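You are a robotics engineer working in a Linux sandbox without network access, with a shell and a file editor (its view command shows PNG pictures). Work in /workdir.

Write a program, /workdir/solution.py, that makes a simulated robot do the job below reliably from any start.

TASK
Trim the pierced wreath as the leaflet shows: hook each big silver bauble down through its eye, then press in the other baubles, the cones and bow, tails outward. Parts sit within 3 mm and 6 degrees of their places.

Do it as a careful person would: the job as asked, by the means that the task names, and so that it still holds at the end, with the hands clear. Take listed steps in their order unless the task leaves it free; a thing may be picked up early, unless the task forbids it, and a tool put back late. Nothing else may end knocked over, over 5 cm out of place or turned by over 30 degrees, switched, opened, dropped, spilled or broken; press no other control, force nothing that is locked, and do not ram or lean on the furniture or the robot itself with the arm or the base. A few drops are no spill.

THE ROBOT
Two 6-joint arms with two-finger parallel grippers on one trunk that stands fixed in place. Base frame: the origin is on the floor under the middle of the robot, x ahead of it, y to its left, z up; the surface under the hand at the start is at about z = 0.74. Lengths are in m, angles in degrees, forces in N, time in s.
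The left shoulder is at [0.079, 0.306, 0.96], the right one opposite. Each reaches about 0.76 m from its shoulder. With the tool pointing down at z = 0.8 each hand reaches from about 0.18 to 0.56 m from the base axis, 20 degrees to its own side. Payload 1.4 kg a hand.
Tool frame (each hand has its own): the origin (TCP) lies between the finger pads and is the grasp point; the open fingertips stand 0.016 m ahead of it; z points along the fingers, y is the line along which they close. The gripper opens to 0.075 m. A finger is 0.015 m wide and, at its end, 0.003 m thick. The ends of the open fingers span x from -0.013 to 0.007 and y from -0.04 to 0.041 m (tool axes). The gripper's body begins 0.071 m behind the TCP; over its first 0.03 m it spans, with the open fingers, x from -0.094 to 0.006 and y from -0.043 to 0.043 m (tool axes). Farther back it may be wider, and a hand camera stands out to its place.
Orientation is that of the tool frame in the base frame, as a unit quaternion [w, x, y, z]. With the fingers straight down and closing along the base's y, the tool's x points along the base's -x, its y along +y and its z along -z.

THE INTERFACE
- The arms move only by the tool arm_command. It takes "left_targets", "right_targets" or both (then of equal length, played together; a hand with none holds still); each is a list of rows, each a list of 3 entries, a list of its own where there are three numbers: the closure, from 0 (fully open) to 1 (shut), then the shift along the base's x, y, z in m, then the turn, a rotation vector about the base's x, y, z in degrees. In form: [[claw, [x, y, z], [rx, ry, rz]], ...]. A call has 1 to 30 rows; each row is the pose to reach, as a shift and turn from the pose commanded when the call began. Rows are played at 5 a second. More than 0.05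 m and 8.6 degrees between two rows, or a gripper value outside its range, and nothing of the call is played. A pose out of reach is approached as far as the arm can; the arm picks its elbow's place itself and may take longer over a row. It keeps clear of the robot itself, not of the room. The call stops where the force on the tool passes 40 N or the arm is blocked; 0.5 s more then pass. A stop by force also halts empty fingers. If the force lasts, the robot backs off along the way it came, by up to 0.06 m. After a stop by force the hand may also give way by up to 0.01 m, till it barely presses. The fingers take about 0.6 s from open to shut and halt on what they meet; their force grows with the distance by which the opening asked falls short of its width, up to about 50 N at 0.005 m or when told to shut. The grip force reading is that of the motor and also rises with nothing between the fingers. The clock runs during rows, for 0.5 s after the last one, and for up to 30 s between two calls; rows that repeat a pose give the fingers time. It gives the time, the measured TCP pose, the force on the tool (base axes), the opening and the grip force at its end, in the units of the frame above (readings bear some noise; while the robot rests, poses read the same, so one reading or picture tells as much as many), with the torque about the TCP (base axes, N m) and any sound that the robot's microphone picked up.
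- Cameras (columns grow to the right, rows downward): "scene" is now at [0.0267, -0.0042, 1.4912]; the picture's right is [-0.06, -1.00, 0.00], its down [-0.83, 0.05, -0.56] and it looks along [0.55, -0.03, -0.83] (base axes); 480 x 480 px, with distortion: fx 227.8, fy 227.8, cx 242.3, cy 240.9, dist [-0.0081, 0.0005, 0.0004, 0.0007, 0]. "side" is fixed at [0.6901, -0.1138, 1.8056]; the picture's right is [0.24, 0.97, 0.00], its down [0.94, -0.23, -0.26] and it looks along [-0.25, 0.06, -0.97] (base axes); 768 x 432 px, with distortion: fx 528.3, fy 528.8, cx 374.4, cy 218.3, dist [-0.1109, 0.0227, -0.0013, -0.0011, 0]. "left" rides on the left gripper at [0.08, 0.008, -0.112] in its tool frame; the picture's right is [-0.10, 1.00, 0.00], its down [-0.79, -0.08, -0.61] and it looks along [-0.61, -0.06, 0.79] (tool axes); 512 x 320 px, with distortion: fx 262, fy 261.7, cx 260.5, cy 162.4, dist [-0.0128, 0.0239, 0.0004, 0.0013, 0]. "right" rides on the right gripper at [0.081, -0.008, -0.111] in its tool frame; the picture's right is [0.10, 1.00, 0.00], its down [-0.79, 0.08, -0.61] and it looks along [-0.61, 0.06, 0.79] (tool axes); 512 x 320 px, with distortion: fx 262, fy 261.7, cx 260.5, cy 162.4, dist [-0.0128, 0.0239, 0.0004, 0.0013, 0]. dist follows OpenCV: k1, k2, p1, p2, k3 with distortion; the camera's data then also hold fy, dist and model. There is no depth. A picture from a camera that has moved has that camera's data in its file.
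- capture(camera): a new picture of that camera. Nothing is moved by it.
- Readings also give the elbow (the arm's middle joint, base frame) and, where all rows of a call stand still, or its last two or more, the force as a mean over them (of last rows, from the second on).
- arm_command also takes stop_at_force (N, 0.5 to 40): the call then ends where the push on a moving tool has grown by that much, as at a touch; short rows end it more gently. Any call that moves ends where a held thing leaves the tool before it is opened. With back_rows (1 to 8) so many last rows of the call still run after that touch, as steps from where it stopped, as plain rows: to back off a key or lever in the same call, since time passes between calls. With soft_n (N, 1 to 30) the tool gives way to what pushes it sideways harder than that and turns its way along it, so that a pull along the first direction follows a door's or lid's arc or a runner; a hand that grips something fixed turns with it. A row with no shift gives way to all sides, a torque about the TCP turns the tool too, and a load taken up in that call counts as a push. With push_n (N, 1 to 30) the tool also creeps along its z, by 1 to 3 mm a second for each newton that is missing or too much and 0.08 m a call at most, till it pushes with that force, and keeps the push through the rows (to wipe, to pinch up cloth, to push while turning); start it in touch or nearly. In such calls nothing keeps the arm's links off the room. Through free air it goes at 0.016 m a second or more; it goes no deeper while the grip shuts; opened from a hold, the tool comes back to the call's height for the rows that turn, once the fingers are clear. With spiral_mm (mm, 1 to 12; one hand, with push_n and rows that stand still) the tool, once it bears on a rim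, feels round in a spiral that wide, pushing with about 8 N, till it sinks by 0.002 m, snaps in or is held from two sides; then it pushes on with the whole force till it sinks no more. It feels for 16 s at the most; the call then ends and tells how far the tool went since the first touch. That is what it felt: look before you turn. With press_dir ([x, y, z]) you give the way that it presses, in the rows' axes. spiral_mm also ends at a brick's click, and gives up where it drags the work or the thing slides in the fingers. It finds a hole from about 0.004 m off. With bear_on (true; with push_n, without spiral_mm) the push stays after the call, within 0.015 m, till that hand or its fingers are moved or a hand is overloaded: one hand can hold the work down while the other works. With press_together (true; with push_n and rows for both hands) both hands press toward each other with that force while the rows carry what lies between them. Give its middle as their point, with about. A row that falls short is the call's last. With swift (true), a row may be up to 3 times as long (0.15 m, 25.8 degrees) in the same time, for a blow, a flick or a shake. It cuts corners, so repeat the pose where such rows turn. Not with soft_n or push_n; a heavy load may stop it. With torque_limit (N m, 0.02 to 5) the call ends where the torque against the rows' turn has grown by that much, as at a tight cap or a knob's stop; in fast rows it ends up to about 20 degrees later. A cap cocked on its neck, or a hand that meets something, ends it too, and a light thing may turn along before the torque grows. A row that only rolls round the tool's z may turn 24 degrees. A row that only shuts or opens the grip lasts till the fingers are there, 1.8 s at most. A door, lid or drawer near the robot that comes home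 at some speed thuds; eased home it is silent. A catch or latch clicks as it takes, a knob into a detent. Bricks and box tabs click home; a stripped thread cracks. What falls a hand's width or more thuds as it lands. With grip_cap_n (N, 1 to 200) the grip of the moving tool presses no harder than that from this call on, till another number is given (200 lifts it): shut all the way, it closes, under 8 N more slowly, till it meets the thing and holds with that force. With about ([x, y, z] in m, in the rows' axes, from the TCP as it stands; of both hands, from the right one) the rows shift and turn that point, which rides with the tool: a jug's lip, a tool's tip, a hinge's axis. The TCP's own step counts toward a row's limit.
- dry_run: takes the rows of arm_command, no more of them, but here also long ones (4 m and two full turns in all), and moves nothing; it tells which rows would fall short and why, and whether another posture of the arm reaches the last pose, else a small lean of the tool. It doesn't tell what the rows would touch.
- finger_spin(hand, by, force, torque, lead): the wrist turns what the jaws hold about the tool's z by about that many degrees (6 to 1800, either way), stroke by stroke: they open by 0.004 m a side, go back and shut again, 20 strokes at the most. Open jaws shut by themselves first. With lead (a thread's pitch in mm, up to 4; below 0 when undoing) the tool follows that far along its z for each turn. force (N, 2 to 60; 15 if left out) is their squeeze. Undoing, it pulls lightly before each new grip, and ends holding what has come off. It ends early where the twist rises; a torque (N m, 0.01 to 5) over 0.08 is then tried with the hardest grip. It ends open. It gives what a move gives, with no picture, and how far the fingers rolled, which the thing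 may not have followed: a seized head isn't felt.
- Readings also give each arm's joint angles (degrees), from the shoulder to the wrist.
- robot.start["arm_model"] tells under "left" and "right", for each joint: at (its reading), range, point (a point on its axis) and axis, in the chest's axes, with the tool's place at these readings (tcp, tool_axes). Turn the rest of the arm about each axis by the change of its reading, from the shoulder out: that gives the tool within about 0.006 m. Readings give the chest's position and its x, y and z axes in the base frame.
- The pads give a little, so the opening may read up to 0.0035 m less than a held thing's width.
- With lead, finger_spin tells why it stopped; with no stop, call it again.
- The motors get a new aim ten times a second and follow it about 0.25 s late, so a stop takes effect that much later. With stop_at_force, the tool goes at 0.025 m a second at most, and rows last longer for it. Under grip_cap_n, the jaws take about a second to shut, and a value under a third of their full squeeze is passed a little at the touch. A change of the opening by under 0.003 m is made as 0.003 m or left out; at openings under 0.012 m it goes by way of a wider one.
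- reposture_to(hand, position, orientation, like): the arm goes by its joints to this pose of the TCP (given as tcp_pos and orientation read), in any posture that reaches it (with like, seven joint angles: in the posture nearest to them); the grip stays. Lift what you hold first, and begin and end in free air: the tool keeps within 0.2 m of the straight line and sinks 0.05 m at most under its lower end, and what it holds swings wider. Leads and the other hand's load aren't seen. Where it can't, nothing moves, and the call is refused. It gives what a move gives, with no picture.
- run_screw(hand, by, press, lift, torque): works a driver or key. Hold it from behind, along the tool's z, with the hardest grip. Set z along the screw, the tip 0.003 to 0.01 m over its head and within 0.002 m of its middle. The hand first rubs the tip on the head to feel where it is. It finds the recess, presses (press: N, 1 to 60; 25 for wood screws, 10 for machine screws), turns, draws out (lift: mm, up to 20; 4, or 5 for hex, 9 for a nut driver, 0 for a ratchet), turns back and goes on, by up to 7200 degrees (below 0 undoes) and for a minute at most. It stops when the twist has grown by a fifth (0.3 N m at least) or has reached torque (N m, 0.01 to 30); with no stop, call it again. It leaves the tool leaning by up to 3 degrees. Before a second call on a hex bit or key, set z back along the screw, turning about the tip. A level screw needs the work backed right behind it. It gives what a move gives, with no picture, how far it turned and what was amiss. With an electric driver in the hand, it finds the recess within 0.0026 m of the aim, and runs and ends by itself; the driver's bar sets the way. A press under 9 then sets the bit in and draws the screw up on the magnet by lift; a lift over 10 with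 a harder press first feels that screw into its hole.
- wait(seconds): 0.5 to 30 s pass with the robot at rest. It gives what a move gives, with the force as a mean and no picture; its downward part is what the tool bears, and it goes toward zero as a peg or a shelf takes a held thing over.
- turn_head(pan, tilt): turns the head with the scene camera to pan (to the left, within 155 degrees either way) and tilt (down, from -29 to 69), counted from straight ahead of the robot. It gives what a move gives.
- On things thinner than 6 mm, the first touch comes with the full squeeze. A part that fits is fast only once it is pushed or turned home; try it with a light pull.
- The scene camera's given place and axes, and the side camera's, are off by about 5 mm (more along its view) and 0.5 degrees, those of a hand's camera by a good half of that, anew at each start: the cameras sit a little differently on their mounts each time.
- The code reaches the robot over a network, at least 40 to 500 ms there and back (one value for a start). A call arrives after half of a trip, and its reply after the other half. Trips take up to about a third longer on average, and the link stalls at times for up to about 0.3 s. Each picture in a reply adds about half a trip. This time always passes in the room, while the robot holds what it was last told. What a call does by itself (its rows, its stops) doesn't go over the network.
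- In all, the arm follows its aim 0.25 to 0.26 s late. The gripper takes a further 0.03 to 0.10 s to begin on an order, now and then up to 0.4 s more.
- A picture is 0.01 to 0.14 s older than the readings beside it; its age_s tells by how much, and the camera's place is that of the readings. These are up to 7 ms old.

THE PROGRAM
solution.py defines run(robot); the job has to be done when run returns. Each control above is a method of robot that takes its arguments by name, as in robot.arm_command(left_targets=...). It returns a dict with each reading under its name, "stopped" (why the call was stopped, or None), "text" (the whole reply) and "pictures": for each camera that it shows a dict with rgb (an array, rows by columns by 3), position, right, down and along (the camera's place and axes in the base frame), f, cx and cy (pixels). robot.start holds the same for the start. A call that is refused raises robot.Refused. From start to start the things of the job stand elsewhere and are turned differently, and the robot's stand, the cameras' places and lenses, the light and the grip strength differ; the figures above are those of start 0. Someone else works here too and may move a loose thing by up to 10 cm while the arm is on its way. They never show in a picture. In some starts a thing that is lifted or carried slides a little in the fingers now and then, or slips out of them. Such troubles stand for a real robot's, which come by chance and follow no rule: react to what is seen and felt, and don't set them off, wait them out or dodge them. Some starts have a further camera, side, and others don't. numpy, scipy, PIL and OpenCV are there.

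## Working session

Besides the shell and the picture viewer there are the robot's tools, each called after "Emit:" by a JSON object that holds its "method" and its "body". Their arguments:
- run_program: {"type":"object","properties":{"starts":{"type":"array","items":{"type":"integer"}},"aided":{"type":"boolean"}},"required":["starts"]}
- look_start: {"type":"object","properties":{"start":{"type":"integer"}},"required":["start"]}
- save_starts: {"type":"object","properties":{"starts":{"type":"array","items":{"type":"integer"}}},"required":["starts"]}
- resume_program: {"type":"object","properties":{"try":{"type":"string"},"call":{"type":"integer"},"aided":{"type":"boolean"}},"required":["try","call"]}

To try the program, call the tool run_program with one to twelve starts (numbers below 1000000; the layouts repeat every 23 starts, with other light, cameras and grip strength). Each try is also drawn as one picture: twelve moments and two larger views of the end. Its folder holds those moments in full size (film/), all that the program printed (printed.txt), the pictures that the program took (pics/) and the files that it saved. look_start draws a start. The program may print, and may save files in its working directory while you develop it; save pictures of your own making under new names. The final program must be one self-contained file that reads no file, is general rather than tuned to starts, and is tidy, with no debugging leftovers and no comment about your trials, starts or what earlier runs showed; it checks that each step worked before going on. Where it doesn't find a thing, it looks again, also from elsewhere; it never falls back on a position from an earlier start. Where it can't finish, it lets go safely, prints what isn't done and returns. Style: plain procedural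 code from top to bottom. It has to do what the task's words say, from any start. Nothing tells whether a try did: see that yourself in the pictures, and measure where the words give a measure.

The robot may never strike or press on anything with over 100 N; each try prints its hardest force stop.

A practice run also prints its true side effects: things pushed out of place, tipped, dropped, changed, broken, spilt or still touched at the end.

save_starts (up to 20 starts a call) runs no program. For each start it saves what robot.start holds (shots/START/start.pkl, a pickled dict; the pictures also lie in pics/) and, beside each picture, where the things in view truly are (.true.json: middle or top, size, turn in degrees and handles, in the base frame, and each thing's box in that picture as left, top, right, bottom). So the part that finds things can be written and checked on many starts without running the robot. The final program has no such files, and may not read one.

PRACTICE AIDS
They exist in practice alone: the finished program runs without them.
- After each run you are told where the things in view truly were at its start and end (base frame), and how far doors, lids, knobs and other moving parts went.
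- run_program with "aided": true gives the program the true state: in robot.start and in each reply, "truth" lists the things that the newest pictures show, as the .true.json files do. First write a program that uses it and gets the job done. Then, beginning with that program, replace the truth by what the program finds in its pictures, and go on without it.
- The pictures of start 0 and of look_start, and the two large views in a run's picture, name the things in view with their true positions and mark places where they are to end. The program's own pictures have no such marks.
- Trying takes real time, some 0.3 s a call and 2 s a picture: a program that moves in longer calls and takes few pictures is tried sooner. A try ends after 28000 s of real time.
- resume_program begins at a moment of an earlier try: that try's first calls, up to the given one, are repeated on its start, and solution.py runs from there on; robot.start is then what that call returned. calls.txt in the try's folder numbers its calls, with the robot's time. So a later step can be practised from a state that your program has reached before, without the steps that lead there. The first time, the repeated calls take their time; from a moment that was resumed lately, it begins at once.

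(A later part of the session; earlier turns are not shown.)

Emit:
{"method": "run_program", "body": {"starts": [0,4,5,9,12,15,16,18,20,2,7,10], "aided": true}}

```text
start 0: the program ran to its end; ended at 625 s after 286 calls; force stops 0; side effects: wr hook2 on the floor; picture: runs/045_start0/film.png
truly, at the start (base frame, m): pierced wreath middle [0.517, -0.013, 0.756], turned -90.0 degrees; big eyed bauble middle [0.408, 0.32, 0.786], turned -151.0 degrees; big eyed bauble middle [0.483, 0.318, 0.786], turned -151.0 degrees; big eyed bauble middle [0.558, 0.316, 0.786], turned -151.0 degrees; beaded wreath hook middle [0.449, 0.187, 0.744], turned 105.0 degrees; capless red bauble middle [0.376, -0.241, 0.782], turned -93.0 degrees; capless gold bauble middle [0.372, -0.312, 0.782], turned -93.0 degrees; beaded wreath hook middle [0.655, 0.193, 0.744], turned -2.0 degrees; capless red bauble middle [0.438, -0.244, 0.782], turned -93.0 degrees; capless gold bauble middle [0.477, -0.416, 0.758], turned -30.0 degrees; beaded wreath hook middle [0.314, 0.227, 0.744], turned 78.0 degrees; capless red bauble middle [0.5, -0.247, 0.782], turned -93.0 degrees; capless gold bauble middle [0.587, -0.402, 0.758], turned 52.0 degrees; stemmed pine cone middle [0.375, -0.427, 0.753], turned -61.0 degrees; stemmed pine cone middle [0.663, -0.216, 0.753], turned -175.0 degrees; velvet bow middle [0.603, -0.289, 0.77], turned -93.0 degrees
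truly, at the end (base frame, m): pierced wreath middle [0.517, -0.013, 0.756], turned -90.0 degrees; big eyed bauble middle [0.409, 0.32, 0.786], turned -151.0 degrees; big eyed bauble middle [0.483, 0.318, 0.786], turned -151.0 degrees; big eyed bauble middle [0.558, 0.316, 0.786], turned -151.0 degrees; beaded wreath hook middle [0.452, 0.189, 0.744], turned 105.0 degrees; capless red bauble middle [0.376, -0.241, 0.782], turned -93.0 degrees; capless gold bauble middle [0.372, -0.312, 0.782], turned -93.0 degrees; beaded wreath hook middle [0.655, 0.193, 0.744], turned -2.0 degrees; capless red bauble middle [0.438, -0.244, 0.782], turned -93.0 degrees; capless gold bauble middle [0.477, -0.416, 0.758], turned -30.0 degrees; beaded wreath hook middle [0.056, 0.311, 0.004], turned 95.0 degrees; capless red bauble middle [0.5, -0.247, 0.782], turned -93.0 degrees; capless gold bauble middle [0.587, -0.402, 0.758], turned 52.0 degrees; stemmed pine cone middle [0.375, -0.427, 0.753], turned -61.0 degrees; stemmed pine cone middle [0.663, -0.216, 0.753], turned -175.0 degrees; velvet bow middle [0.603, -0.289, 0.77], turned -93.0 degrees
TIME UP
t 625 unfilled [0, 1, 2, 3, 4, 5, 6, 7, 8, 9, 10, 11, 12, 13, 14] steps [0, 0, 0, 0, 0, 0, 0, 0, 0, 0, 0, 0, 0, 0, 0]
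bad []

start 4: the program ran to its end; ended at 134 s after 74 calls; force stops 0; side effects: none; picture: runs/045_start4/film.png
truly, at the start (base frame, m): pierced wreath middle [0.417, 0.037, 0.756], turned -90.0 degrees; big eyed bauble middle [0.303, 0.377, 0.786], turned -151.0 degrees; big eyed bauble middle [0.378, 0.374, 0.786], turned -151.0 degrees; big eyed bauble middle [0.453, 0.372, 0.786], turned -151.0 degrees; beaded wreath hook middle [0.212, 0.228, 0.744], turned 61.0 degrees; capless red bauble middle [0.28, -0.217, 0.782], turned -90.0 degrees; capless gold bauble middle [0.28, -0.289, 0.782], turned -90.0 degrees; beaded wreath hook middle [0.229, 0.351, 0.744], turned 22.0 degrees; capless red bauble middle [0.301, -0.363, 0.758], turned -34.0 degrees; capless gold bauble middle [0.418, -0.367, 0.758], turned -162.0 degrees; beaded wreath hook middle [0.342, 0.244, 0.744], turned 90.0 degrees; capless red bauble middle [0.404, -0.217, 0.782], turned -90.0 degrees; capless gold bauble middle [0.404, -0.289, 0.782], turned -90.0 degrees; stemmed pine cone middle [0.487, -0.16, 0.753], turned 96.0 degrees; stemmed pine cone middle [0.643, -0.206, 0.753], turned -169.0 degrees; velvet bow middle [0.614, -0.336, 0.754], turned -70.0 degrees
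truly, at the end (base frame, m): pierced wreath middle [0.417, 0.037, 0.756], turned -90.0 degrees; big eyed bauble middle [0.306, 0.377, 0.786], turned -151.0 degrees; big eyed bauble middle [0.381, 0.374, 0.786], turned -151.0 degrees; big eyed bauble middle [0.456, 0.372, 0.786], turned -151.0 degrees; beaded wreath hook middle [0.212, 0.228, 0.744], turned 61.0 degrees; capless red bauble middle [0.28, -0.217, 0.782], turned -90.0 degrees; capless gold bauble middle [0.28, -0.289, 0.782], turned -90.0 degrees; beaded wreath hook middle [0.232, 0.335, 0.755], turned 38.0 degrees; capless red bauble middle [0.301, -0.363, 0.758], turned -34.0 degrees; capless gold bauble middle [0.418, -0.367, 0.758], turned -162.0 degrees; beaded wreath hook middle [0.342, 0.244, 0.744], turned 90.0 degrees; capless red bauble middle [0.404, -0.217, 0.782], turned -90.0 degrees; capless gold bauble middle [0.404, -0.289, 0.782], turned -90.0 degrees; stemmed pine cone middle [0.487, -0.16, 0.753], turned 96.0 degrees; stemmed pine cone middle [0.643, -0.206, 0.753], turned -169.0 degrees; velvet bow middle [0.614, -0.336, 0.754], turned -70.0 degrees
t 134 unfilled [0, 1, 2, 3, 4, 5, 6, 7, 8, 9, 10, 11, 12, 13, 14] steps [0, 0, 0, 0, 0, 0, 0, 0, 0, 0, 0, 0, 0, 0, 0]
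bad []

start 5: the program ran to its end; ended at 31 s after 13 calls; force stops 0; side effects: none; picture: runs/045_start5/film.png
truly, at the start (base frame, m): pierced wreath middle [0.467, -0.063, 0.756], turned -90.0 degrees; big eyed bauble middle [0.346, 0.26, 0.786], turned -149.0 degrees; big eyed bauble middle [0.421, 0.26, 0.786], turned -149.0 degrees; big eyed bauble middle [0.496, 0.26, 0.786], turned -149.0 degrees; beaded wreath hook middle [0.269, 0.231, 0.744], turned 88.0 degrees; capless red bauble middle [0.37, -0.219, 0.762], turned 112.0 degrees; capless gold bauble middle [0.274, -0.365, 0.758], turned 92.0 degrees; beaded wreath hook middle [0.485, 0.132, 0.744], turned 9.0 degrees; capless red bauble middle [0.392, -0.317, 0.782], turned -90.0 degrees; capless gold bauble middle [0.392, -0.389, 0.782], turned -90.0 degrees; beaded wreath hook middle [0.371, 0.338, 0.744], turned 117.0 degrees; capless red bauble middle [0.611, -0.264, 0.758], turned 174.0 degrees; capless gold bauble middle [0.353, -0.46, 0.758], turned -151.0 degrees; stemmed pine cone middle [0.525, -0.495, 0.753], turned -53.0 degrees; stemmed pine cone middle [0.659, -0.412, 0.753], turned 0.0 degrees; velvet bow middle [0.56, -0.353, 0.77], turned -90.0 degrees
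truly, at the end (base frame, m): pierced wreath middle [0.467, -0.063, 0.756], turned -90.0 degrees; big eyed bauble middle [0.346, 0.26, 0.786], turned -149.0 degrees; big eyed bauble middle [0.421, 0.26, 0.786], turned -149.0 degrees; big eyed bauble middle [0.496, 0.26, 0.786], turned -149.0 degrees; beaded wreath hook middle [0.269, 0.231, 0.744], turned 88.0 degrees; capless red bauble middle [0.37, -0.219, 0.762], turned 112.0 degrees; capless gold bauble middle [0.274, -0.365, 0.758], turned 92.0 degrees; beaded wreath hook middle [0.485, 0.132, 0.744], turned 9.0 degrees; capless red bauble middle [0.392, -0.317, 0.782], turned -90.0 degrees; capless gold bauble middle [0.392, -0.389, 0.782], turned -90.0 degrees; beaded wreath hook middle [0.371, 0.338, 0.744], turned 117.0 degrees; capless red bauble middle [0.611, -0.264, 0.758], turned 174.0 degrees; capless gold bauble middle [0.353, -0.46, 0.758], turned -151.0 degrees; stemmed pine cone middle [0.525, -0.495, 0.753], turned -53.0 degrees; stemmed pine cone middle [0.659, -0.412, 0.753], turned 0.0 degrees; velvet bow middle [0.56, -0.353, 0.77], turned -90.0 degrees
t 31 unfilled [0, 1, 2, 3, 4, 5, 6, 7, 8, 9, 10, 11, 12, 13, 14] steps [0, 0, 0, 0, 0, 0, 0, 0, 0, 0, 0, 0, 0, 0, 0]
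bad []

start 9: the program ran to its end; ended at 584 s after 279 calls; force stops 0; side effects: none; picture: runs/045_start9/film.png
truly, at the start (base frame, m): pierced wreath middle [0.417, 0.087, 0.756], turned -90.0 degrees; big eyed bauble middle [0.28, 0.414, 0.786], turned -141.0 degrees; big eyed bauble middle [0.354, 0.424, 0.786], turned -141.0 degrees; big eyed bauble middle [0.429, 0.434, 0.786], turned -141.0 degrees; beaded wreath hook middle [0.268, 0.269, 0.744], turned -84.0 degrees; capless red bauble middle [0.228, -0.13, 0.758], turned 89.0 degrees; capless gold bauble middle [0.274, -0.344, 0.758], turned -150.0 degrees; beaded wreath hook middle [0.433, 0.311, 0.744], turned 92.0 degrees; capless red bauble middle [0.342, -0.166, 0.782], turned -90.0 degrees; capless gold bauble middle [0.371, -0.305, 0.758], turned 82.0 degrees; beaded wreath hook middle [0.632, 0.469, 0.744], turned 173.0 degrees; capless red bauble middle [0.527, -0.313, 0.758], turned 41.0 degrees; capless gold bauble middle [0.598, -0.238, 0.758], turned -87.0 degrees; stemmed pine cone middle [0.469, -0.117, 0.753], turned -101.0 degrees; stemmed pine cone middle [0.305, -0.115, 0.753], turned -96.0 degrees; velvet bow middle [0.51, -0.203, 0.77], turned -90.0 degrees
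truly, at the end (base frame, m): pierced wreath middle [0.417, 0.087, 0.756], turned -90.0 degrees; big eyed bauble middle [0.28, 0.414, 0.786], turned -141.0 degrees; big eyed bauble middle [0.354, 0.424, 0.786], turned -141.0 degrees; big eyed bauble middle [0.429, 0.434, 0.786], turned -141.0 degrees; beaded wreath hook middle [0.27, 0.268, 0.744], turned -83.0 degrees; capless red bauble middle [0.228, -0.13, 0.758], turned 89.0 degrees; capless gold bauble middle [0.274, -0.344, 0.758], turned -150.0 degrees; beaded wreath hook middle [0.433, 0.311, 0.744], turned 92.0 degrees; capless red bauble middle [0.342, -0.166, 0.782], turned -90.0 degrees; capless gold bauble middle [0.371, -0.305, 0.758], turned 82.0 degrees; beaded wreath hook middle [0.632, 0.469, 0.744], turned 173.0 degrees; capless red bauble middle [0.527, -0.313, 0.758], turned 41.0 degrees; capless gold bauble middle [0.598, -0.238, 0.758], turned -87.0 degrees; stemmed pine cone middle [0.469, -0.117, 0.753], turned -101.0 degrees; stemmed pine cone middle [0.305, -0.115, 0.753], turned -96.0 degrees; velvet bow middle [0.51, -0.203, 0.77], turned -90.0 degrees
t 584 unfilled [0, 1, 2, 3, 4, 5, 6, 7, 8, 9, 10, 11, 12, 13, 14] steps [0, 0, 0, 0, 0, 0, 0, 0, 0, 0, 0, 0, 0, 0, 0]
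bad []

start 12: the program ran to its end; ended at 576 s after 291 calls; force stops 0; side effects: none; picture: runs/045_start12/film.png
truly, at the start (base frame, m): pierced wreath middle [0.417, 0.037, 0.756], turned -90.0 degrees; big eyed bauble middle [0.296, 0.36, 0.786], turned -149.0 degrees; big eyed bauble middle [0.371, 0.36, 0.786], turned -149.0 degrees; big eyed bauble middle [0.446, 0.36, 0.786], turned -149.0 degrees; beaded wreath hook middle [0.419, 0.23, 0.744], turned -65.0 degrees; capless red bauble middle [0.253, -0.208, 0.782], turned -86.0 degrees; capless gold bauble middle [0.232, -0.409, 0.758], turned 75.0 degrees; beaded wreath hook middle [0.236, 0.257, 0.744], turned 0.0 degrees; capless red bauble middle [0.375, -0.352, 0.758], turned 87.0 degrees; capless gold bauble middle [0.319, -0.276, 0.782], turned -86.0 degrees; beaded wreath hook middle [0.557, 0.301, 0.744], turned 46.0 degrees; capless red bauble middle [0.377, -0.2, 0.782], turned -86.0 degrees; capless gold bauble middle [0.7, -0.288, 0.758], turned 33.0 degrees; stemmed pine cone middle [0.563, -0.345, 0.753], turned 3.0 degrees; stemmed pine cone middle [0.686, -0.233, 0.753], turned 53.0 degrees; velvet bow middle [0.484, -0.229, 0.77], turned -86.0 degrees
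truly, at the end (base frame, m): pierced wreath middle [0.417, 0.037, 0.756], turned -90.0 degrees; big eyed bauble middle [0.296, 0.36, 0.786], turned -149.0 degrees; big eyed bauble middle [0.371, 0.36, 0.786], turned -149.0 degrees; big eyed bauble middle [0.446, 0.36, 0.786], turned -149.0 degrees; beaded wreath hook middle [0.422, 0.222, 0.744], turned -70.0 degrees; capless red bauble middle [0.253, -0.208, 0.782], turned -86.0 degrees; capless gold bauble middle [0.232, -0.409, 0.758], turned 75.0 degrees; beaded wreath hook middle [0.236, 0.257, 0.744], turned 0.0 degrees; capless red bauble middle [0.375, -0.352, 0.758], turned 87.0 degrees; capless gold bauble middle [0.319, -0.276, 0.782], turned -86.0 degrees; beaded wreath hook middle [0.61, 0.123, 0.749], turned 180.0 degrees; capless red bauble middle [0.377, -0.2, 0.782], turned -86.0 degrees; capless gold bauble middle [0.7, -0.288, 0.758], turned 33.0 degrees; stemmed pine cone middle [0.563, -0.345, 0.753], turned 3.0 degrees; stemmed pine cone middle [0.686, -0.233, 0.753], turned 53.0 degrees; velvet bow middle [0.484, -0.229, 0.77], turned -86.0 degrees
t 576 unfilled [0, 1, 2, 3, 4, 5, 6, 7, 8, 9, 10, 11, 12, 13, 14] steps [0, 0, 0, 0, 0, 0, 0, 0, 0, 0, 0, 0, 0, 0, 0]
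bad []

start 15: the program ran to its end; ended at 646 s after 278 calls; force stops 0; side effects: none; picture: runs/045_start15/film.png
truly, at the start (base frame, m): pierced wreath middle [0.417, 0.087, 0.756], turned -90.0 degrees; big eyed bauble middle [0.293, 0.437, 0.786], turned -151.0 degrees; big eyed bauble middle [0.368, 0.435, 0.786], turned -151.0 degrees; big eyed bauble middle [0.443, 0.432, 0.786], turned -151.0 degrees; beaded wreath hook middle [0.469, 0.284, 0.744], turned 179.0 degrees; capless red bauble middle [0.256, -0.016, 0.758], turned -48.0 degrees; capless gold bauble middle [0.237, -0.304, 0.758], turned -65.0 degrees; beaded wreath hook middle [0.548, 0.355, 0.744], turned 73.0 degrees; capless red bauble middle [0.342, -0.166, 0.782], turned -90.0 degrees; capless gold bauble middle [0.451, -0.329, 0.758], turned -77.0 degrees; beaded wreath hook middle [0.317, 0.272, 0.744], turned -100.0 degrees; capless red bauble middle [0.494, -0.374, 0.758], turned 112.0 degrees; capless gold bauble middle [0.597, -0.057, 0.758], turned -158.0 degrees; stemmed pine cone middle [0.365, -0.355, 0.753], turned 26.0 degrees; stemmed pine cone middle [0.326, -0.295, 0.753], turned -95.0 degrees; velvet bow middle [0.51, -0.203, 0.77], turned -90.0 degrees
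truly, at the end (base frame, m): pierced wreath middle [0.417, 0.087, 0.756], turned -90.0 degrees; big eyed bauble middle [0.293, 0.437, 0.786], turned -151.0 degrees; big eyed bauble middle [0.368, 0.435, 0.786], turned -151.0 degrees; big eyed bauble middle [0.443, 0.432, 0.786], turned -151.0 degrees; beaded wreath hook middle [0.469, 0.296, 0.744], turned 180.0 degrees; capless red bauble middle [0.256, -0.016, 0.758], turned -48.0 degrees; capless gold bauble middle [0.237, -0.304, 0.758], turned -65.0 degrees; beaded wreath hook middle [0.548, 0.355, 0.744], turned 73.0 degrees; capless red bauble middle [0.342, -0.166, 0.782], turned -90.0 degrees; capless gold bauble middle [0.451, -0.329, 0.758], turned -77.0 degrees; beaded wreath hook middle [0.409, 0.096, 0.744], turned -163.0 degrees; capless red bauble middle [0.494, -0.374, 0.758], turned 112.0 degrees; capless gold bauble middle [0.597, -0.057, 0.758], turned -158.0 degrees; stemmed pine cone middle [0.365, -0.355, 0.753], turned 26.0 degrees; stemmed pine cone middle [0.326, -0.295, 0.753], turned -95.0 degrees; velvet bow middle [0.51, -0.203, 0.77], turned -90.0 degrees
TIME UP
t 646 unfilled [0, 1, 2, 3, 4, 5, 6, 7, 8, 9, 10, 11, 12, 13, 14] steps [0, 0, 0, 0, 0, 0, 0, 0, 0, 0, 0, 0, 0, 0, 0]
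bad []

start 16: the program ran to its end; ended at 642 s after 320 calls; force stops 0; side effects: none; picture: runs/045_start16/film.png
truly, at the start (base frame, m): pierced wreath middle [0.373, -0.015, 0.756], turned -3.0 degrees; big eyed bauble middle [0.301, 0.325, 0.786], turned -149.0 degrees; big eyed bauble middle [0.376, 0.325, 0.786], turned -149.0 degrees; big eyed bauble middle [0.451, 0.325, 0.786], turned -149.0 degrees; beaded wreath hook middle [0.215, 0.288, 0.744], turned 72.0 degrees; capless red bauble middle [0.28, -0.266, 0.782], turned -90.0 degrees; capless gold bauble middle [0.28, -0.338, 0.782], turned -90.0 degrees; beaded wreath hook middle [0.578, 0.282, 0.744], turned -16.0 degrees; capless red bauble middle [0.603, -0.356, 0.758], turned 31.0 degrees; capless gold bauble middle [0.312, -0.205, 0.758], turned 129.0 degrees; beaded wreath hook middle [0.503, 0.191, 0.744], turned -111.0 degrees; capless red bauble middle [0.386, -0.412, 0.758], turned 63.0 degrees; capless gold bauble middle [0.489, -0.395, 0.758], turned 146.0 degrees; stemmed pine cone middle [0.292, -0.392, 0.753], turned 81.0 degrees; stemmed pine cone middle [0.275, -0.435, 0.753], turned -101.0 degrees; velvet bow middle [0.51, -0.302, 0.77], turned -90.0 degrees
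truly, at the end (base frame, m): pierced wreath middle [0.373, -0.015, 0.756], turned -3.0 degrees; big eyed bauble middle [0.301, 0.325, 0.786], turned -149.0 degrees; big eyed bauble middle [0.376, 0.325, 0.786], turned -149.0 degrees; big eyed bauble middle [0.451, 0.325, 0.786], turned -149.0 degrees; beaded wreath hook middle [0.215, 0.288, 0.744], turned 72.0 degrees; capless red bauble middle [0.28, -0.266, 0.782], turned -90.0 degrees; capless gold bauble middle [0.28, -0.338, 0.782], turned -90.0 degrees; beaded wreath hook middle [0.569, 0.276, 0.744], turned 15.0 degrees; capless red bauble middle [0.603, -0.356, 0.758], turned 31.0 degrees; capless gold bauble middle [0.312, -0.205, 0.758], turned 129.0 degrees; beaded wreath hook middle [0.382, -0.011, 0.744], turned -78.0 degrees; capless red bauble middle [0.386, -0.412, 0.758], turned 63.0 degrees; capless gold bauble middle [0.489, -0.395, 0.758], turned 146.0 degrees; stemmed pine cone middle [0.292, -0.392, 0.753], turned 81.0 degrees; stemmed pine cone middle [0.275, -0.435, 0.753], turned -101.0 degrees; velvet bow middle [0.51, -0.302, 0.77], turned -90.0 degrees
TIME UP
t 642 unfilled [0, 1, 2, 3, 4, 5, 6, 7, 8, 9, 10, 11, 12, 13, 14] steps [0, 0, 0, 0, 0, 0, 0, 0, 0, 0, 0, 0, 0, 0, 0]
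bad []

start 18: the program ran to its end; ended at 650 s after 310 calls; force stops 0; side effects: none; picture: runs/045_start18/film.png
truly, at the start (base frame, m): pierced wreath middle [0.42, 0.087, 0.756], turned -89.0 degrees; big eyed bauble middle [0.33, 0.439, 0.786], turned -149.0 degrees; big eyed bauble middle [0.405, 0.438, 0.786], turned -149.0 degrees; big eyed bauble middle [0.48, 0.438, 0.786], turned -149.0 degrees; beaded wreath hook middle [0.251, 0.332, 0.744], turned -85.0 degrees; capless red bauble middle [0.253, -0.146, 0.782], turned -88.0 degrees; capless gold bauble middle [0.256, -0.218, 0.782], turned -88.0 degrees; beaded wreath hook middle [0.494, 0.282, 0.744], turned -67.0 degrees; capless red bauble middle [0.315, -0.144, 0.782], turned -88.0 degrees; capless gold bauble middle [0.297, -0.364, 0.758], turned 64.0 degrees; beaded wreath hook middle [0.6, 0.347, 0.744], turned -31.0 degrees; capless red bauble middle [0.497, -0.336, 0.758], turned -86.0 degrees; capless gold bauble middle [0.576, -0.275, 0.758], turned 168.0 degrees; stemmed pine cone middle [0.616, -0.178, 0.753], turned -94.0 degrees; stemmed pine cone middle [0.426, -0.342, 0.753], turned -137.0 degrees; velvet bow middle [0.484, -0.174, 0.77], turned -88.0 degrees
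truly, at the end (base frame, m): pierced wreath middle [0.42, 0.087, 0.756], turned -89.0 degrees; big eyed bauble middle [0.33, 0.438, 0.786], turned -149.0 degrees; big eyed bauble middle [0.405, 0.438, 0.786], turned -149.0 degrees; big eyed bauble middle [0.48, 0.438, 0.786], turned -149.0 degrees; beaded wreath hook middle [0.547, 0.309, 0.744], turned 46.0 degrees; capless red bauble middle [0.253, -0.146, 0.782], turned -88.0 degrees; capless gold bauble middle [0.256, -0.218, 0.782], turned -88.0 degrees; beaded wreath hook middle [0.444, 0.325, 0.744], turned -90.0 degrees; capless red bauble middle [0.315, -0.144, 0.782], turned -88.0 degrees; capless gold bauble middle [0.297, -0.364, 0.758], turned 64.0 degrees; beaded wreath hook middle [0.6, 0.347, 0.744], turned -31.0 degrees; capless red bauble middle [0.497, -0.336, 0.758], turned -86.0 degrees; capless gold bauble middle [0.576, -0.275, 0.758], turned 168.0 degrees; stemmed pine cone middle [0.616, -0.178, 0.753], turned -94.0 degrees; stemmed pine cone middle [0.426, -0.342, 0.753], turned -137.0 degrees; velvet bow middle [0.484, -0.174, 0.77], turned -88.0 degrees
TIME UP
t 649 unfilled [0, 1, 2, 3, 4, 5, 6, 7, 8, 9, 10, 11, 12, 13, 14] steps [0, 0, 0, 0, 0, 0, 0, 0, 0, 0, 0, 0, 0, 0, 0]
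bad []

start 20: the program ran to its end; ended at 633 s after 259 calls; force stops 0; side effects: none; picture: runs/045_start20/film.png
truly, at the start (base frame, m): pierced wreath middle [0.417, 0.087, 0.756], turned -90.0 degrees; big eyed bauble middle [0.336, 0.412, 0.786], turned -143.0 degrees; big eyed bauble middle [0.411, 0.42, 0.786], turned -143.0 degrees; big eyed bauble middle [0.485, 0.428, 0.786], turned -143.0 degrees; beaded wreath hook middle [0.256, 0.331, 0.744], turned 16.0 degrees; capless red bauble middle [0.28, -0.166, 0.782], turned -90.0 degrees; capless gold bauble middle [0.381, -0.309, 0.758], turned -50.0 degrees; beaded wreath hook middle [0.268, 0.285, 0.744], turned 81.0 degrees; capless red bauble middle [0.342, -0.166, 0.782], turned -90.0 degrees; capless gold bauble middle [0.342, -0.238, 0.782], turned -90.0 degrees; beaded wreath hook middle [0.504, 0.328, 0.764], turned 35.0 degrees; capless red bauble middle [0.492, -0.084, 0.766], turned 85.0 degrees; capless gold bauble middle [0.262, -0.299, 0.758], turned 57.0 degrees; stemmed pine cone middle [0.387, -0.111, 0.753], turned 70.0 degrees; stemmed pine cone middle [0.494, -0.343, 0.753], turned -109.0 degrees; velvet bow middle [0.599, -0.191, 0.754], turned 21.0 degrees
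truly, at the end (base frame, m): pierced wreath middle [0.417, 0.087, 0.756], turned -90.0 degrees; big eyed bauble middle [0.336, 0.412, 0.786], turned -143.0 degrees; big eyed bauble middle [0.411, 0.42, 0.786], turned -143.0 degrees; big eyed bauble middle [0.485, 0.428, 0.786], turned -143.0 degrees; beaded wreath hook middle [0.257, 0.329, 0.744], turned 22.0 degrees; capless red bauble middle [0.28, -0.166, 0.782], turned -90.0 degrees; capless gold bauble middle [0.381, -0.309, 0.758], turned -50.0 degrees; beaded wreath hook middle [0.269, 0.287, 0.744], turned 85.0 degrees; capless red bauble middle [0.342, -0.166, 0.782], turned -90.0 degrees; capless gold bauble middle [0.342, -0.238, 0.782], turned -90.0 degrees; capless red bauble middle [0.492, -0.084, 0.766], turned 85.0 degrees; capless gold bauble middle [0.262, -0.299, 0.758], turned 57.0 degrees; stemmed pine cone middle [0.387, -0.111, 0.753], turned 70.0 degrees; stemmed pine cone middle [0.494, -0.343, 0.753], turned -109.0 degrees; velvet bow middle [0.599, -0.191, 0.754], turned 21.0 degrees; short fir bough middle [0.355, -0.554, 0.757], turned 0.0 degrees
TIME UP
t 632 unfilled [0, 1, 2, 3, 4, 5, 6, 7, 8, 9, 10, 11, 12, 13, 14] steps [0, 0, 0, 0, 0, 0, 0, 0, 0, 0, 0, 0, 0, 0, 0]
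bad []

start 2: the program ran to its end; ended at 424 s after 200 calls; force stops 0; side effects: none; picture: runs/045_start2/film.png
truly, at the start (base frame, m): pierced wreath middle [0.417, -0.063, 0.756], turned -90.0 degrees; big eyed bauble middle [0.329, 0.244, 0.786], turned -149.0 degrees; big eyed bauble middle [0.404, 0.245, 0.786], turned -149.0 degrees; big eyed bauble middle [0.479, 0.245, 0.786], turned -149.0 degrees; beaded wreath hook middle [0.215, 0.219, 0.744], turned 114.0 degrees; capless red bauble middle [0.389, -0.444, 0.758], turned 159.0 degrees; capless gold bauble middle [0.589, -0.364, 0.758], turned -10.0 degrees; beaded wreath hook middle [0.233, 0.128, 0.744], turned -101.0 degrees; capless red bauble middle [0.235, -0.436, 0.758], turned -31.0 degrees; capless gold bauble middle [0.212, -0.322, 0.758], turned -157.0 degrees; beaded wreath hook middle [0.221, 0.0, 0.744], turned 33.0 degrees; capless red bauble middle [0.404, -0.316, 0.782], turned -90.0 degrees; capless gold bauble middle [0.305, -0.448, 0.758], turned 69.0 degrees; stemmed pine cone middle [0.482, -0.267, 0.753], turned 85.0 degrees; stemmed pine cone middle [0.604, -0.301, 0.753], turned 13.0 degrees; velvet bow middle [0.535, -0.5, 0.754], turned 10.0 degrees
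truly, at the end (base frame, m): pierced wreath middle [0.417, -0.063, 0.756], turned -90.0 degrees; big eyed bauble middle [0.329, 0.244, 0.786], turned -149.0 degrees; big eyed bauble middle [0.404, 0.245, 0.786], turned -149.0 degrees; big eyed bauble middle [0.479, 0.245, 0.786], turned -149.0 degrees; beaded wreath hook middle [0.215, 0.219, 0.744], turned 114.0 degrees; capless red bauble middle [0.389, -0.444, 0.758], turned 159.0 degrees; capless gold bauble middle [0.589, -0.364, 0.758], turned -10.0 degrees; beaded wreath hook middle [0.229, 0.132, 0.755], turned -93.0 degrees; capless red bauble middle [0.235, -0.436, 0.758], turned -31.0 degrees; capless gold bauble middle [0.212, -0.322, 0.758], turned -157.0 degrees; capless red bauble middle [0.404, -0.316, 0.782], turned -90.0 degrees; capless gold bauble middle [0.305, -0.448, 0.758], turned 69.0 degrees; stemmed pine cone middle [0.482, -0.267, 0.753], turned 85.0 degrees; stemmed pine cone middle [0.604, -0.301, 0.753], turned 13.0 degrees; velvet bow middle [0.535, -0.5, 0.754], turned 10.0 degrees; long fir bough middle [0.405, -0.567, 0.757], turned 0.0 degrees
t 424 unfilled [0, 1, 2, 3, 4, 5, 6, 7, 8, 9, 10, 11, 12, 13, 14] steps [0, 0, 0, 0, 0, 0, 0, 0, 0, 0, 0, 0, 0, 0, 0]
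bad []

start 7: the program ran to its end; ended at 577 s after 274 calls; force stops 0; side effects: none; picture: runs/045_start7/film.png
truly, at the start (base frame, m): pierced wreath middle [0.467, -0.063, 0.756], turned -90.0 degrees; big eyed bauble middle [0.348, 0.285, 0.786], turned -151.0 degrees; big eyed bauble middle [0.423, 0.283, 0.786], turned -151.0 degrees; big eyed bauble middle [0.498, 0.281, 0.786], turned -151.0 degrees; beaded wreath hook middle [0.278, 0.158, 0.744], turned -163.0 degrees; capless red bauble middle [0.275, -0.333, 0.758], turned -96.0 degrees; capless gold bauble middle [0.33, -0.389, 0.782], turned -90.0 degrees; beaded wreath hook middle [0.266, -0.022, 0.744], turned -179.0 degrees; capless red bauble middle [0.368, -0.215, 0.764], turned 77.0 degrees; capless gold bauble middle [0.476, -0.476, 0.758], turned -5.0 degrees; beaded wreath hook middle [0.59, 0.168, 0.744], turned 81.0 degrees; capless red bauble middle [0.592, -0.461, 0.758], turned -45.0 degrees; capless gold bauble middle [0.272, -0.458, 0.758], turned 166.0 degrees; stemmed pine cone middle [0.375, -0.486, 0.753], turned 125.0 degrees; stemmed pine cone middle [0.657, -0.372, 0.753], turned 60.0 degrees; velvet bow middle [0.56, -0.353, 0.77], turned -90.0 degrees
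truly, at the end (base frame, m): pierced wreath middle [0.467, -0.063, 0.756], turned -90.0 degrees; big eyed bauble middle [0.348, 0.285, 0.786], turned -151.0 degrees; big eyed bauble middle [0.423, 0.283, 0.786], turned -151.0 degrees; big eyed bauble middle [0.498, 0.281, 0.786], turned -151.0 degrees; beaded wreath hook middle [0.273, 0.165, 0.744], turned -165.0 degrees; capless red bauble middle [0.275, -0.333, 0.758], turned -96.0 degrees; capless gold bauble middle [0.33, -0.389, 0.782], turned -90.0 degrees; beaded wreath hook middle [0.266, -0.022, 0.744], turned -179.0 degrees; capless red bauble middle [0.368, -0.215, 0.764], turned 77.0 degrees; capless gold bauble middle [0.476, -0.476, 0.758], turned -5.0 degrees; beaded wreath hook middle [0.602, 0.168, 0.755], turned -81.0 degrees; capless red bauble middle [0.592, -0.461, 0.758], turned -45.0 degrees; capless gold bauble middle [0.272, -0.458, 0.758], turned 166.0 degrees; stemmed pine cone middle [0.375, -0.486, 0.753], turned 125.0 degrees; stemmed pine cone middle [0.657, -0.372, 0.753], turned 60.0 degrees; velvet bow middle [0.56, -0.353, 0.77], turned -90.0 degrees
t 576 unfilled [0, 1, 2, 3, 4, 5, 6, 7, 8, 9, 10, 11, 12, 13, 14] steps [0, 0, 0, 0, 0, 0, 0, 0, 0, 0, 0, 0, 0, 0, 0]
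bad []

start 10: the program ran to its end; ended at 6 s after 3 calls; force stops 0; side effects: none; picture: runs/045_start10/film.png
truly, at the start (base frame, m): pierced wreath middle [0.417, -0.063, 0.756], turned -90.0 degrees; big eyed bauble middle [0.296, 0.26, 0.786], turned -149.0 degrees; big eyed bauble middle [0.371, 0.26, 0.786], turned -149.0 degrees; big eyed bauble middle [0.446, 0.26, 0.786], turned -149.0 degrees; beaded wreath hook middle [0.546, 0.141, 0.744], turned -157.0 degrees; capless red bauble middle [0.33, -0.448, 0.758], turned 75.0 degrees; capless gold bauble middle [0.275, -0.185, 0.758], turned -66.0 degrees; beaded wreath hook middle [0.248, 0.147, 0.744], turned 88.0 degrees; capless red bauble middle [0.342, -0.316, 0.782], turned -90.0 degrees; capless gold bauble middle [0.342, -0.388, 0.782], turned -90.0 degrees; beaded wreath hook middle [0.416, 0.325, 0.744], turned -105.0 degrees; capless red bauble middle [0.404, -0.316, 0.782], turned -90.0 degrees; capless gold bauble middle [0.61, -0.351, 0.758], turned 12.0 degrees; stemmed pine cone middle [0.521, -0.471, 0.753], turned -102.0 degrees; stemmed pine cone middle [0.432, -0.488, 0.753], turned 72.0 degrees; velvet bow middle [0.51, -0.352, 0.77], turned -90.0 degrees
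truly, at the end (base frame, m): pierced wreath middle [0.417, -0.063, 0.756], turned -90.0 degrees; big eyed bauble middle [0.296, 0.26, 0.786], turned -149.0 degrees; big eyed bauble middle [0.371, 0.26, 0.786], turned -149.0 degrees; big eyed bauble middle [0.446, 0.26, 0.786], turned -149.0 degrees; beaded wreath hook middle [0.546, 0.141, 0.744], turned -157.0 degrees; capless red bauble middle [0.33, -0.448, 0.758], turned 75.0 degrees; capless gold bauble middle [0.275, -0.185, 0.758], turned -66.0 degrees; beaded wreath hook middle [0.248, 0.147, 0.744], turned 88.0 degrees; capless red bauble middle [0.342, -0.316, 0.782], turned -90.0 degrees; capless gold bauble middle [0.342, -0.388, 0.782], turned -90.0 degrees; beaded wreath hook middle [0.416, 0.325, 0.744], turned -105.0 degrees; capless red bauble middle [0.404, -0.316, 0.782], turned -90.0 degrees; capless gold bauble middle [0.61, -0.351, 0.758], turned 12.0 degrees; stemmed pine cone middle [0.521, -0.471, 0.753], turned -102.0 degrees; stemmed pine cone middle [0.432, -0.488, 0.753], turned 72.0 degrees; velvet bow middle [0.51, -0.352, 0.77], turned -90.0 degrees
t 6 unfilled [0, 1, 2, 3, 4, 5, 6, 7, 8, 9, 10, 11, 12, 13, 14] steps [0, 0, 0, 0, 0, 0, 0, 0, 0, 0, 0, 0, 0, 0, 0]
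bad []
```

```bash
cd /workdir; grep -h "^X " runs/045*/log.txt | sed 's/  */ /g' | cut -c1-175; cat runs/045_start10/log.txt | cut -c1-200 | head; cat runs/045_start5/log.txt | cut -c1-200 | head -20
```

```text
X 0 (35, 0) l tilt 1 gap 18.0 d[0.2 0.4 0.3] wire z [3. 3.] d[-0. 0.3 0.8] wire z [3.2 3.2] gap 18.0 OK
X 0 (35, 2) l tilt 1 gap 18.4 d[-0.9 -0.8 0.2] wire z [4.3 4.3] d[-1.2 -0.9 -0.3] wire z [4.3 4.4] gap 18.4 OK
X 0 (12, 0) l tilt 13 gap 18.4 d[-0.9 -0.7 0.2] wire z [3.3 3.2] d[-1.2 -0.3 7.5] wire z [4.3 4.6] gap 18.4 OK
X 0 (12, 2) l tilt 1 gap 18.7 d[-0.5 -0.4 0.5] wire z [4. 4.] d[-0.6 -0.4 0.5] wire z [4. 4.] gap 18.7 OK
X 0 (35, 0) l tilt 15 gap 18.0 d[-1.5 -1.1 -0.4] wire z [3.1 3.1] d[-1.7 -1.4 -0.6] wire z [3.4 3.4] gap 18.0 OK
X 0 (35, 2) l tilt 3 gap 18.0 d[-0.7 -0.3 0.2] wire z [3.6 3.8] d[-0.8 -0.5 -0.1] wire z [3.8 3.9] gap 18.0 FAIL w 19 (left hand): the held thing left the tool; the commanded 
X 0 (12, 0) l tilt 14 gap 18.4 d[-0.4 -0.3 0.4] wire z [3. 2.9] d[0.4 0.4 1.1] wire z [2.4 2.3] gap 18.4 OK
X 12 (35, 0) l tilt 11 gap 18.0 d[-0.7 -0.5 0. ] wire z [3. 2.8] d[-0.8 -0.5 -0.1] wire z [2.9 2.8] gap 18.0 OK
X 12 (35, 2) l tilt 14 FAIL ow 3 (left hand): the held thing left the tool; the commanded pose is now the measured one
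X 12 (12, 0) l tilt 8 gap 18.4 d[-1.8 -1.4 -0.4] wire z [4. 4.1] d[-1.9 -1.5 -0.7] wire z [4. 4.] gap 18.4 OK
X 12 (12, 2) l tilt 9 gap 18.4 d[-0.9 -0.8 -0.1] wire z [3.2 3.1] d[-0.2 0.1 0. ] wire z [2.4 2.4] gap 18.4 OK
X 12 (35, 0) l tilt 8 gap 18.0 d[-1.3 -1.1 -0.1] wire z [3.6 3.4] d[-1.2 -0.8 0. ] wire z [3.2 3.2] gap 18.0 OK
X 12 (35, 2) l tilt 8 gap 18.0 d[-1.1 -1. -0.1] wire z [3.5 3.4] d[-1.2 -1.2 -2. ] wire z [3.3 3.2] gap 18.0 OK
X 12 (12, 0) l tilt 8 gap 18.4 d[-1. -0.9 -0.1] wire z [3.5 3.4] d[-0.9 -0.8 0.3] wire z [3.4 3.5] gap 18.4 FAIL ow 5 (left hand): the held thing left the tool; the commanded 
X 15 (12, 2) l tilt 5 gap 18.4 d[2. 0.9 1. ] wire z [1.9 2.3] d[2.1 0.5 0.4] wire z [2.6 2.6] gap 18.4 OK
X 15 (35, 0) l tilt 0 gap 18.0 d[-0.1 -0.3 0.2] wire z [3.8 3.8] d[-0.2 -0.5 -0.1] wire z [4. 4.] gap 18.0 OK
X 15 (35, 2) l tilt 4 gap 18.0 d[ 0.2 -2.9 9.5] wire z [4. 3.8] d[-0.6 -0.9 0.2] wire z [4.1 4. ] gap 18.0 OK
X 15 (12, 0) l tilt 1 gap 18.4 d[-0.2 -0.3 0.5] wire z [3.5 3.8] d[-0.1 -0.4 0.1] wire z [3.8 3.9] gap 18.4 OK
X 15 (12, 2) l tilt 8 gap 18.4 d[1.3 0.3 1.3] wire z [2.3 2.5] d[ 0.3 2.3 -9.3] wire z [2.8 2.7] gap 18.4 OK
X 15 (35, 0) l tilt 1 gap 18.0 d[ 0.6 -2.1 9.1] wire z [3.6 3.5] d[ 1. -6.4 41.1] wire z [1.4 1.4] gap 18.0 OK
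X 15 (35, 2) l tilt 3 gap 17.6 d[2.4 0.6 0.4] wire z [2.6 2.7] d[2.4 0.8 0. ] wire z [2.5 2.6] gap 17.6 OK
X 16 (35, 0) l tilt 7 gap 18.0 d[-0.7 -0.6 0.9] wire z [3.7 3.8] d[-0.6 -0.7 1.4] wire z [3.6 3.8] gap 18.0 OK
X 16 (35, 2) l tilt 22 gap 18.0 d[-0.9 -0.4 1.4] wire z [3.7 3.7] d[-0.8 -0.4 1.6] wire z [3.7 3.8] gap 18.0 OK
X 16 (12, 0) l tilt 23 gap 18.6 d[-0.5 -0.5 0.6] wire z [4. 4.1] d[-0.5 -0.4 1. ] wire z [3.8 4.1] gap 18.6 OK
X 16 (12, 2) l tilt 5 gap 18.3 d[-0. -0.2 -0.1] wire z [3.4 3.6] d[ 0.6 -1.8 7.9] wire z [3.3 3.3] gap 18.3 OK
X 16 (35, 0) l tilt 13 FAIL the hook part was not gripped as planned
X 16 (35, 2) l tilt 4 gap 18.0 d[ 0. -0.4 -0. ] wire z [4. 4.1] d[ 0. -0.5 0. ] wire z [4.1 4.1] gap 17.7 OK
X 16 (12, 0) l tilt 16 gap 18.3 FAIL ow 3 (left hand): the held thing left the tool; the commanded pose is now the measured one
X 18 (12, 0) l tilt 6 gap 18.5 d[ 1.6 0.5 -0.2] wire z [3. 3.] d[1.8 0.2 0.8] wire z [3. 3.2] gap 18.5 FAIL w 22 (left hand): the held thing left the tool; the commanded pose 
X 18 (12, 2) l tilt 12 gap 18.5 d[ 0.9 0. -1.2] wire z [2.7 2.9] d[ 0.7 0.3 -5. ] wire z [3.2 3.5] gap 18.5 OK
X 18 (35, 0) l tilt 11 gap 18.0 d[ 0.8 -0.1 -0.1] wire z [2.5 2.6] d[ 0.7 0.2 -1.4] wire z [2.4 2.6] gap 18.0 OK
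X 18 (35, 2) l tilt 11 gap 18.0 d[ 0.6 -0.2 0.6] wire z [2.7 2.8] d[ 0.7 0.1 -1.2] wire z [2.9 3. ] gap 18.0 OK
X 18 (12, 0) l tilt 9 gap 18.5 d[ 1.1 -0. 1.2] wire z [2.2 2.3] d[ 1.1 -0.2 1.2] wire z [2.4 2.5] gap 18.5 OK
X 18 (12, 2) l tilt 11 gap 18.7 d[ 0.7 0.1 -1.1] wire z [2.7 2.9] d[-0.3 2.2 -3.1] wire z [1.2 0.9] gap 18.7 OK
X 2 (12, 0) l tilt 14 gap 18.4 d[ 0.5 -0.3 -0.4] wire z [2.8 2.8] d[ 1.3 -1.8 8.7] wire z [2.2 2.3] gap 18.4 OK
X 2 (12, 2) l tilt 12 gap 18.7 d[-0.4 -0.4 0.5] wire z [3.4 3.5] d[-0.3 -0.6 0.9] wire z [3.8 3.8] gap 18.7 OK
X 2 (35, 0) l tilt 12 gap 18.0 d[-1.4 -0.5 -0.2] wire z [3.3 3.6] d[ 0.3 0.3 -0.2] wire z [2.6 2.7] gap 18.0 FAIL ow 1 (left hand): the held thing left the tool; the commanded
X 2 (35, 2) l tilt 14 gap 18.0 FAIL ow 7 (left hand): the held thing left the tool; the commanded pose is now the measured one
X 2 (12, 0) l tilt 13 gap 18.4 d[ 0.3 -0.3 -1.6] wire z [3. 3.1] d[ 0.1 -0. 1.8] wire z [2. 2.] gap 18.4 OK
X 2 (12, 2) l tilt 13 FAIL ow 1 (left hand): the held thing left the tool; the commanded pose is now the measured one
X 20 (35, 0) l tilt 7 gap 17.8 d[ 0.8 -2.5 8.6] wire z [3.8 3.7] d[ 0. -0.7 2.1] wire z [3.3 3.4] gap 17.8 OK
X 20 (35, 2) l tilt 6 gap 18.5 d[-1.3 -1.4 -0.3] wire z [4.5 4.4] d[-1. -0.9 0.1] wire z [4.1 4. ] gap 18.2 OK
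X 20 (12, 0) l tilt 6 gap 18.5 d[ 0.6 -0.1 -0.1] wire z [3.2 3.3] d[ 0.7 -0.1 -0. ] wire z [3.2 3.3] gap 18.5 OK
X 20 (12, 2) l tilt 6 gap 18.8 d[-1. -1.1 -0.1] wire z [4. 3.8] d[-1. -1. 0.1] wire z [3.9 3.8] gap 18.5 OK
X 20 (35, 0) l tilt 3 gap 17.8 d[ 0.9 -0.2 -0.2] wire z [3.6 3.5] d[ 0.9 0.2 -0.4] wire z [3.4 3.1] gap 17.8 OK
X 20 (35, 2) l tilt 6 gap 18.5 d[-1.5 -1.3 0.2] wire z [4.1 4.1] d[-1.5 -1.3 0.5] wire z [4.2 4.1] gap 18.2 OK
X 20 (12, 0) l tilt 13 gap 18.5 d[ 0.7 -0.1 0.4] wire z [2.8 3. ] d[0.6 0.9 6.5] wire z [0.5 0.7] gap 18.5 OK
X 4 (35, 0) l tilt 7 FAIL the hook part was not gripped as planned
X 7 (12, 2) l tilt 31 gap 18.6 d[-0.7 -0.1 0.1] wire z [2.4 2.1] d[-0.6 -0. 0.1] wire z [2.2 2.2] gap 18.6 OK
X 7 (35, 0) l tilt 4 gap 18.0 d[-0.2 -0.1 0.2] wire z [3.4 3.3] d[-0.1 -0.2 1.1] wire z [3.1 3.2] gap 18.0 OK
X 7 (35, 2) l tilt 36 FAIL the hook part was not gripped as planned
X 7 (12, 0) l tilt 1 gap 18.3 d[ 0.3 0. -0.2] wire z [3.5 3.5] d[0.3 0. 0.3] wire z [3.3 3.4] gap 18.3 OK
X 7 (12, 2) l tilt 6 gap 18.3 d[0.7 0.2 0. ] wire z [3.1 3.2] d[ 0.7 0.1 -0.1] wire z [3.2 3.3] gap 18.3 OK
X 7 (35, 0) l tilt 2 gap 18.0 d[-0.2 -0.4 0.3] wire z [3.8 3.8] d[-1.3 1.6 -9.7] wire z [4. 4.1] gap 18.0 OK
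X 7 (35, 2) l tilt 2 gap 18.0 d[ 0.2 -0.3 -0.1] wire z [3.8 3.8] d[ 0.3 -0.5 0.1] wire z [4. 3.9] gap 17.7 OK
X 7 (12, 0) l tilt 6 gap 18.3 d[-0.5 -0.3 0.2] wire z [3.5 3.5] d[-0.6 -0.2 0.9] wire z [3.2 3.3] gap 18.3 OK
X 9 (35, 2) l tilt 8 gap 18.1 d[ 0.7 -0. -0.4] wire z [2.8 2.8] d[ 0.1 0.3 -3.1] wire z [3. 3.1] gap 18.1 OK
X 9 (12, 0) l tilt 9 gap 18.6 d[ 0.2 -0.1 -0.8] wire z [2.8 2.9] d[ -0.4 2.3 -11.5] wire z [2.7 2.8] gap 18.6 OK
X 9 (12, 2) l tilt 8 gap 18.6 d[-0.7 -0.7 -0.2] wire z [3.5 3.4] d[-0.7 -0.8 -0.1] wire z [3.5 3.5] gap 18.6 OK
X 9 (35, 0) l tilt 8 gap 18.1 d[ 1. 0.3 -0.2] wire z [2.4 2.6] d[ 1. 0.7 -0.3] wire z [2.3 2.1] gap 18.1 OK
X 9 (35, 2) l tilt 8 gap 18.2 d[-0.3 -0.5 -1. ] wire z [3.3 3.3] d[-0.4 -0.4 -0.6] wire z [3.1 3.1] gap 18.1 OK
X 9 (12, 0) l tilt 7 gap 18.4 d[ 1. 0.1 -0.7] wire z [2.7 2.8] d[ -1.7 4.3 -17.9] wire z [2.3 2.3] gap 18.4 OK
X 9 (12, 2) l tilt 7 gap 18.6 d[ 0.3 -0.2 -0.2] wire z [2.9 3. ] d[ 0.3 -0.2 0.5] wire z [2.8 2.9] gap 18.4 OK
X 9 (35, 0) l tilt 7 gap 18.2 d[ 0.5 0. -0.1] wire z [2.8 2.9] d[ 0.5 0.5 -2. ] wire z [2.6 3.1] gap 18.2 OK
Not done: the silver part at -28 degrees on the wreath.
Not done: the silver part at -152 degrees on the wreath.
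Not done: the silver part at 82 degrees on the wreath.
Not done: the hook part at -9 degrees on the wreath.
Not done: the hook part at -171 degrees on the wreath.
Not done: the hook part at 102 degrees on the wreath.
Not done: the red part at 55 degrees on the wreath.
Not done: the red part at -56 degrees on the wreath.
Not done: the red part at -124 degrees on the wreath.
Not done: the gold part at 12 degrees on the wreath.
  examine hook [283.8  228.43 744.85] z [ 0.99 -0.02  0.12] [71. 36. 18.] [85. 36. 18.] proof 68 ('TRUE', [0.269, 0.231, 0.744], 88.0, 90)
  plan cost 0.00 edges 86885 legs []
  no plan at start 0 at goal 34915
Not done: the silver part at -28 degrees on the wreath.
Not done: the silver part at -152 degrees on the wreath.
Not done: the silver part at 82 degrees on the wreath.
Not done: the hook part at -9 degrees on the wreath.
Not done: the hook part at -171 degrees on the wreath.
Not done: the hook part at 102 degrees on the wreath.
Not done: the red part at 55 degrees on the wreath.
Not done: the red part at -56 degrees on the wreath.
Not done: the red part at -124 degrees on the wreath.
Not done: the gold part at 12 degrees on the wreath.
Not done: the gold part at 168 degrees on the wreath.
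Not done: the gold part at 124 degrees on the wreath.
Not done: the cone part at 34 degrees on the wreath.
Not done: the cone part at 145 degrees on the wreath.
Not done: the bow part at -90 degrees on the wreath.
VERDICT [(0, 'silver', [-373.0, -203.0, -2.0], 114, -130), (1, 'silver', [195.0, -105.0, -2.0], 114, -168), (2, 'silver', [-124.0, 316.0, -2.0], 114, 119), (3, 'hook', [-302.0, -21.0, -25.0], 90, -21)
```

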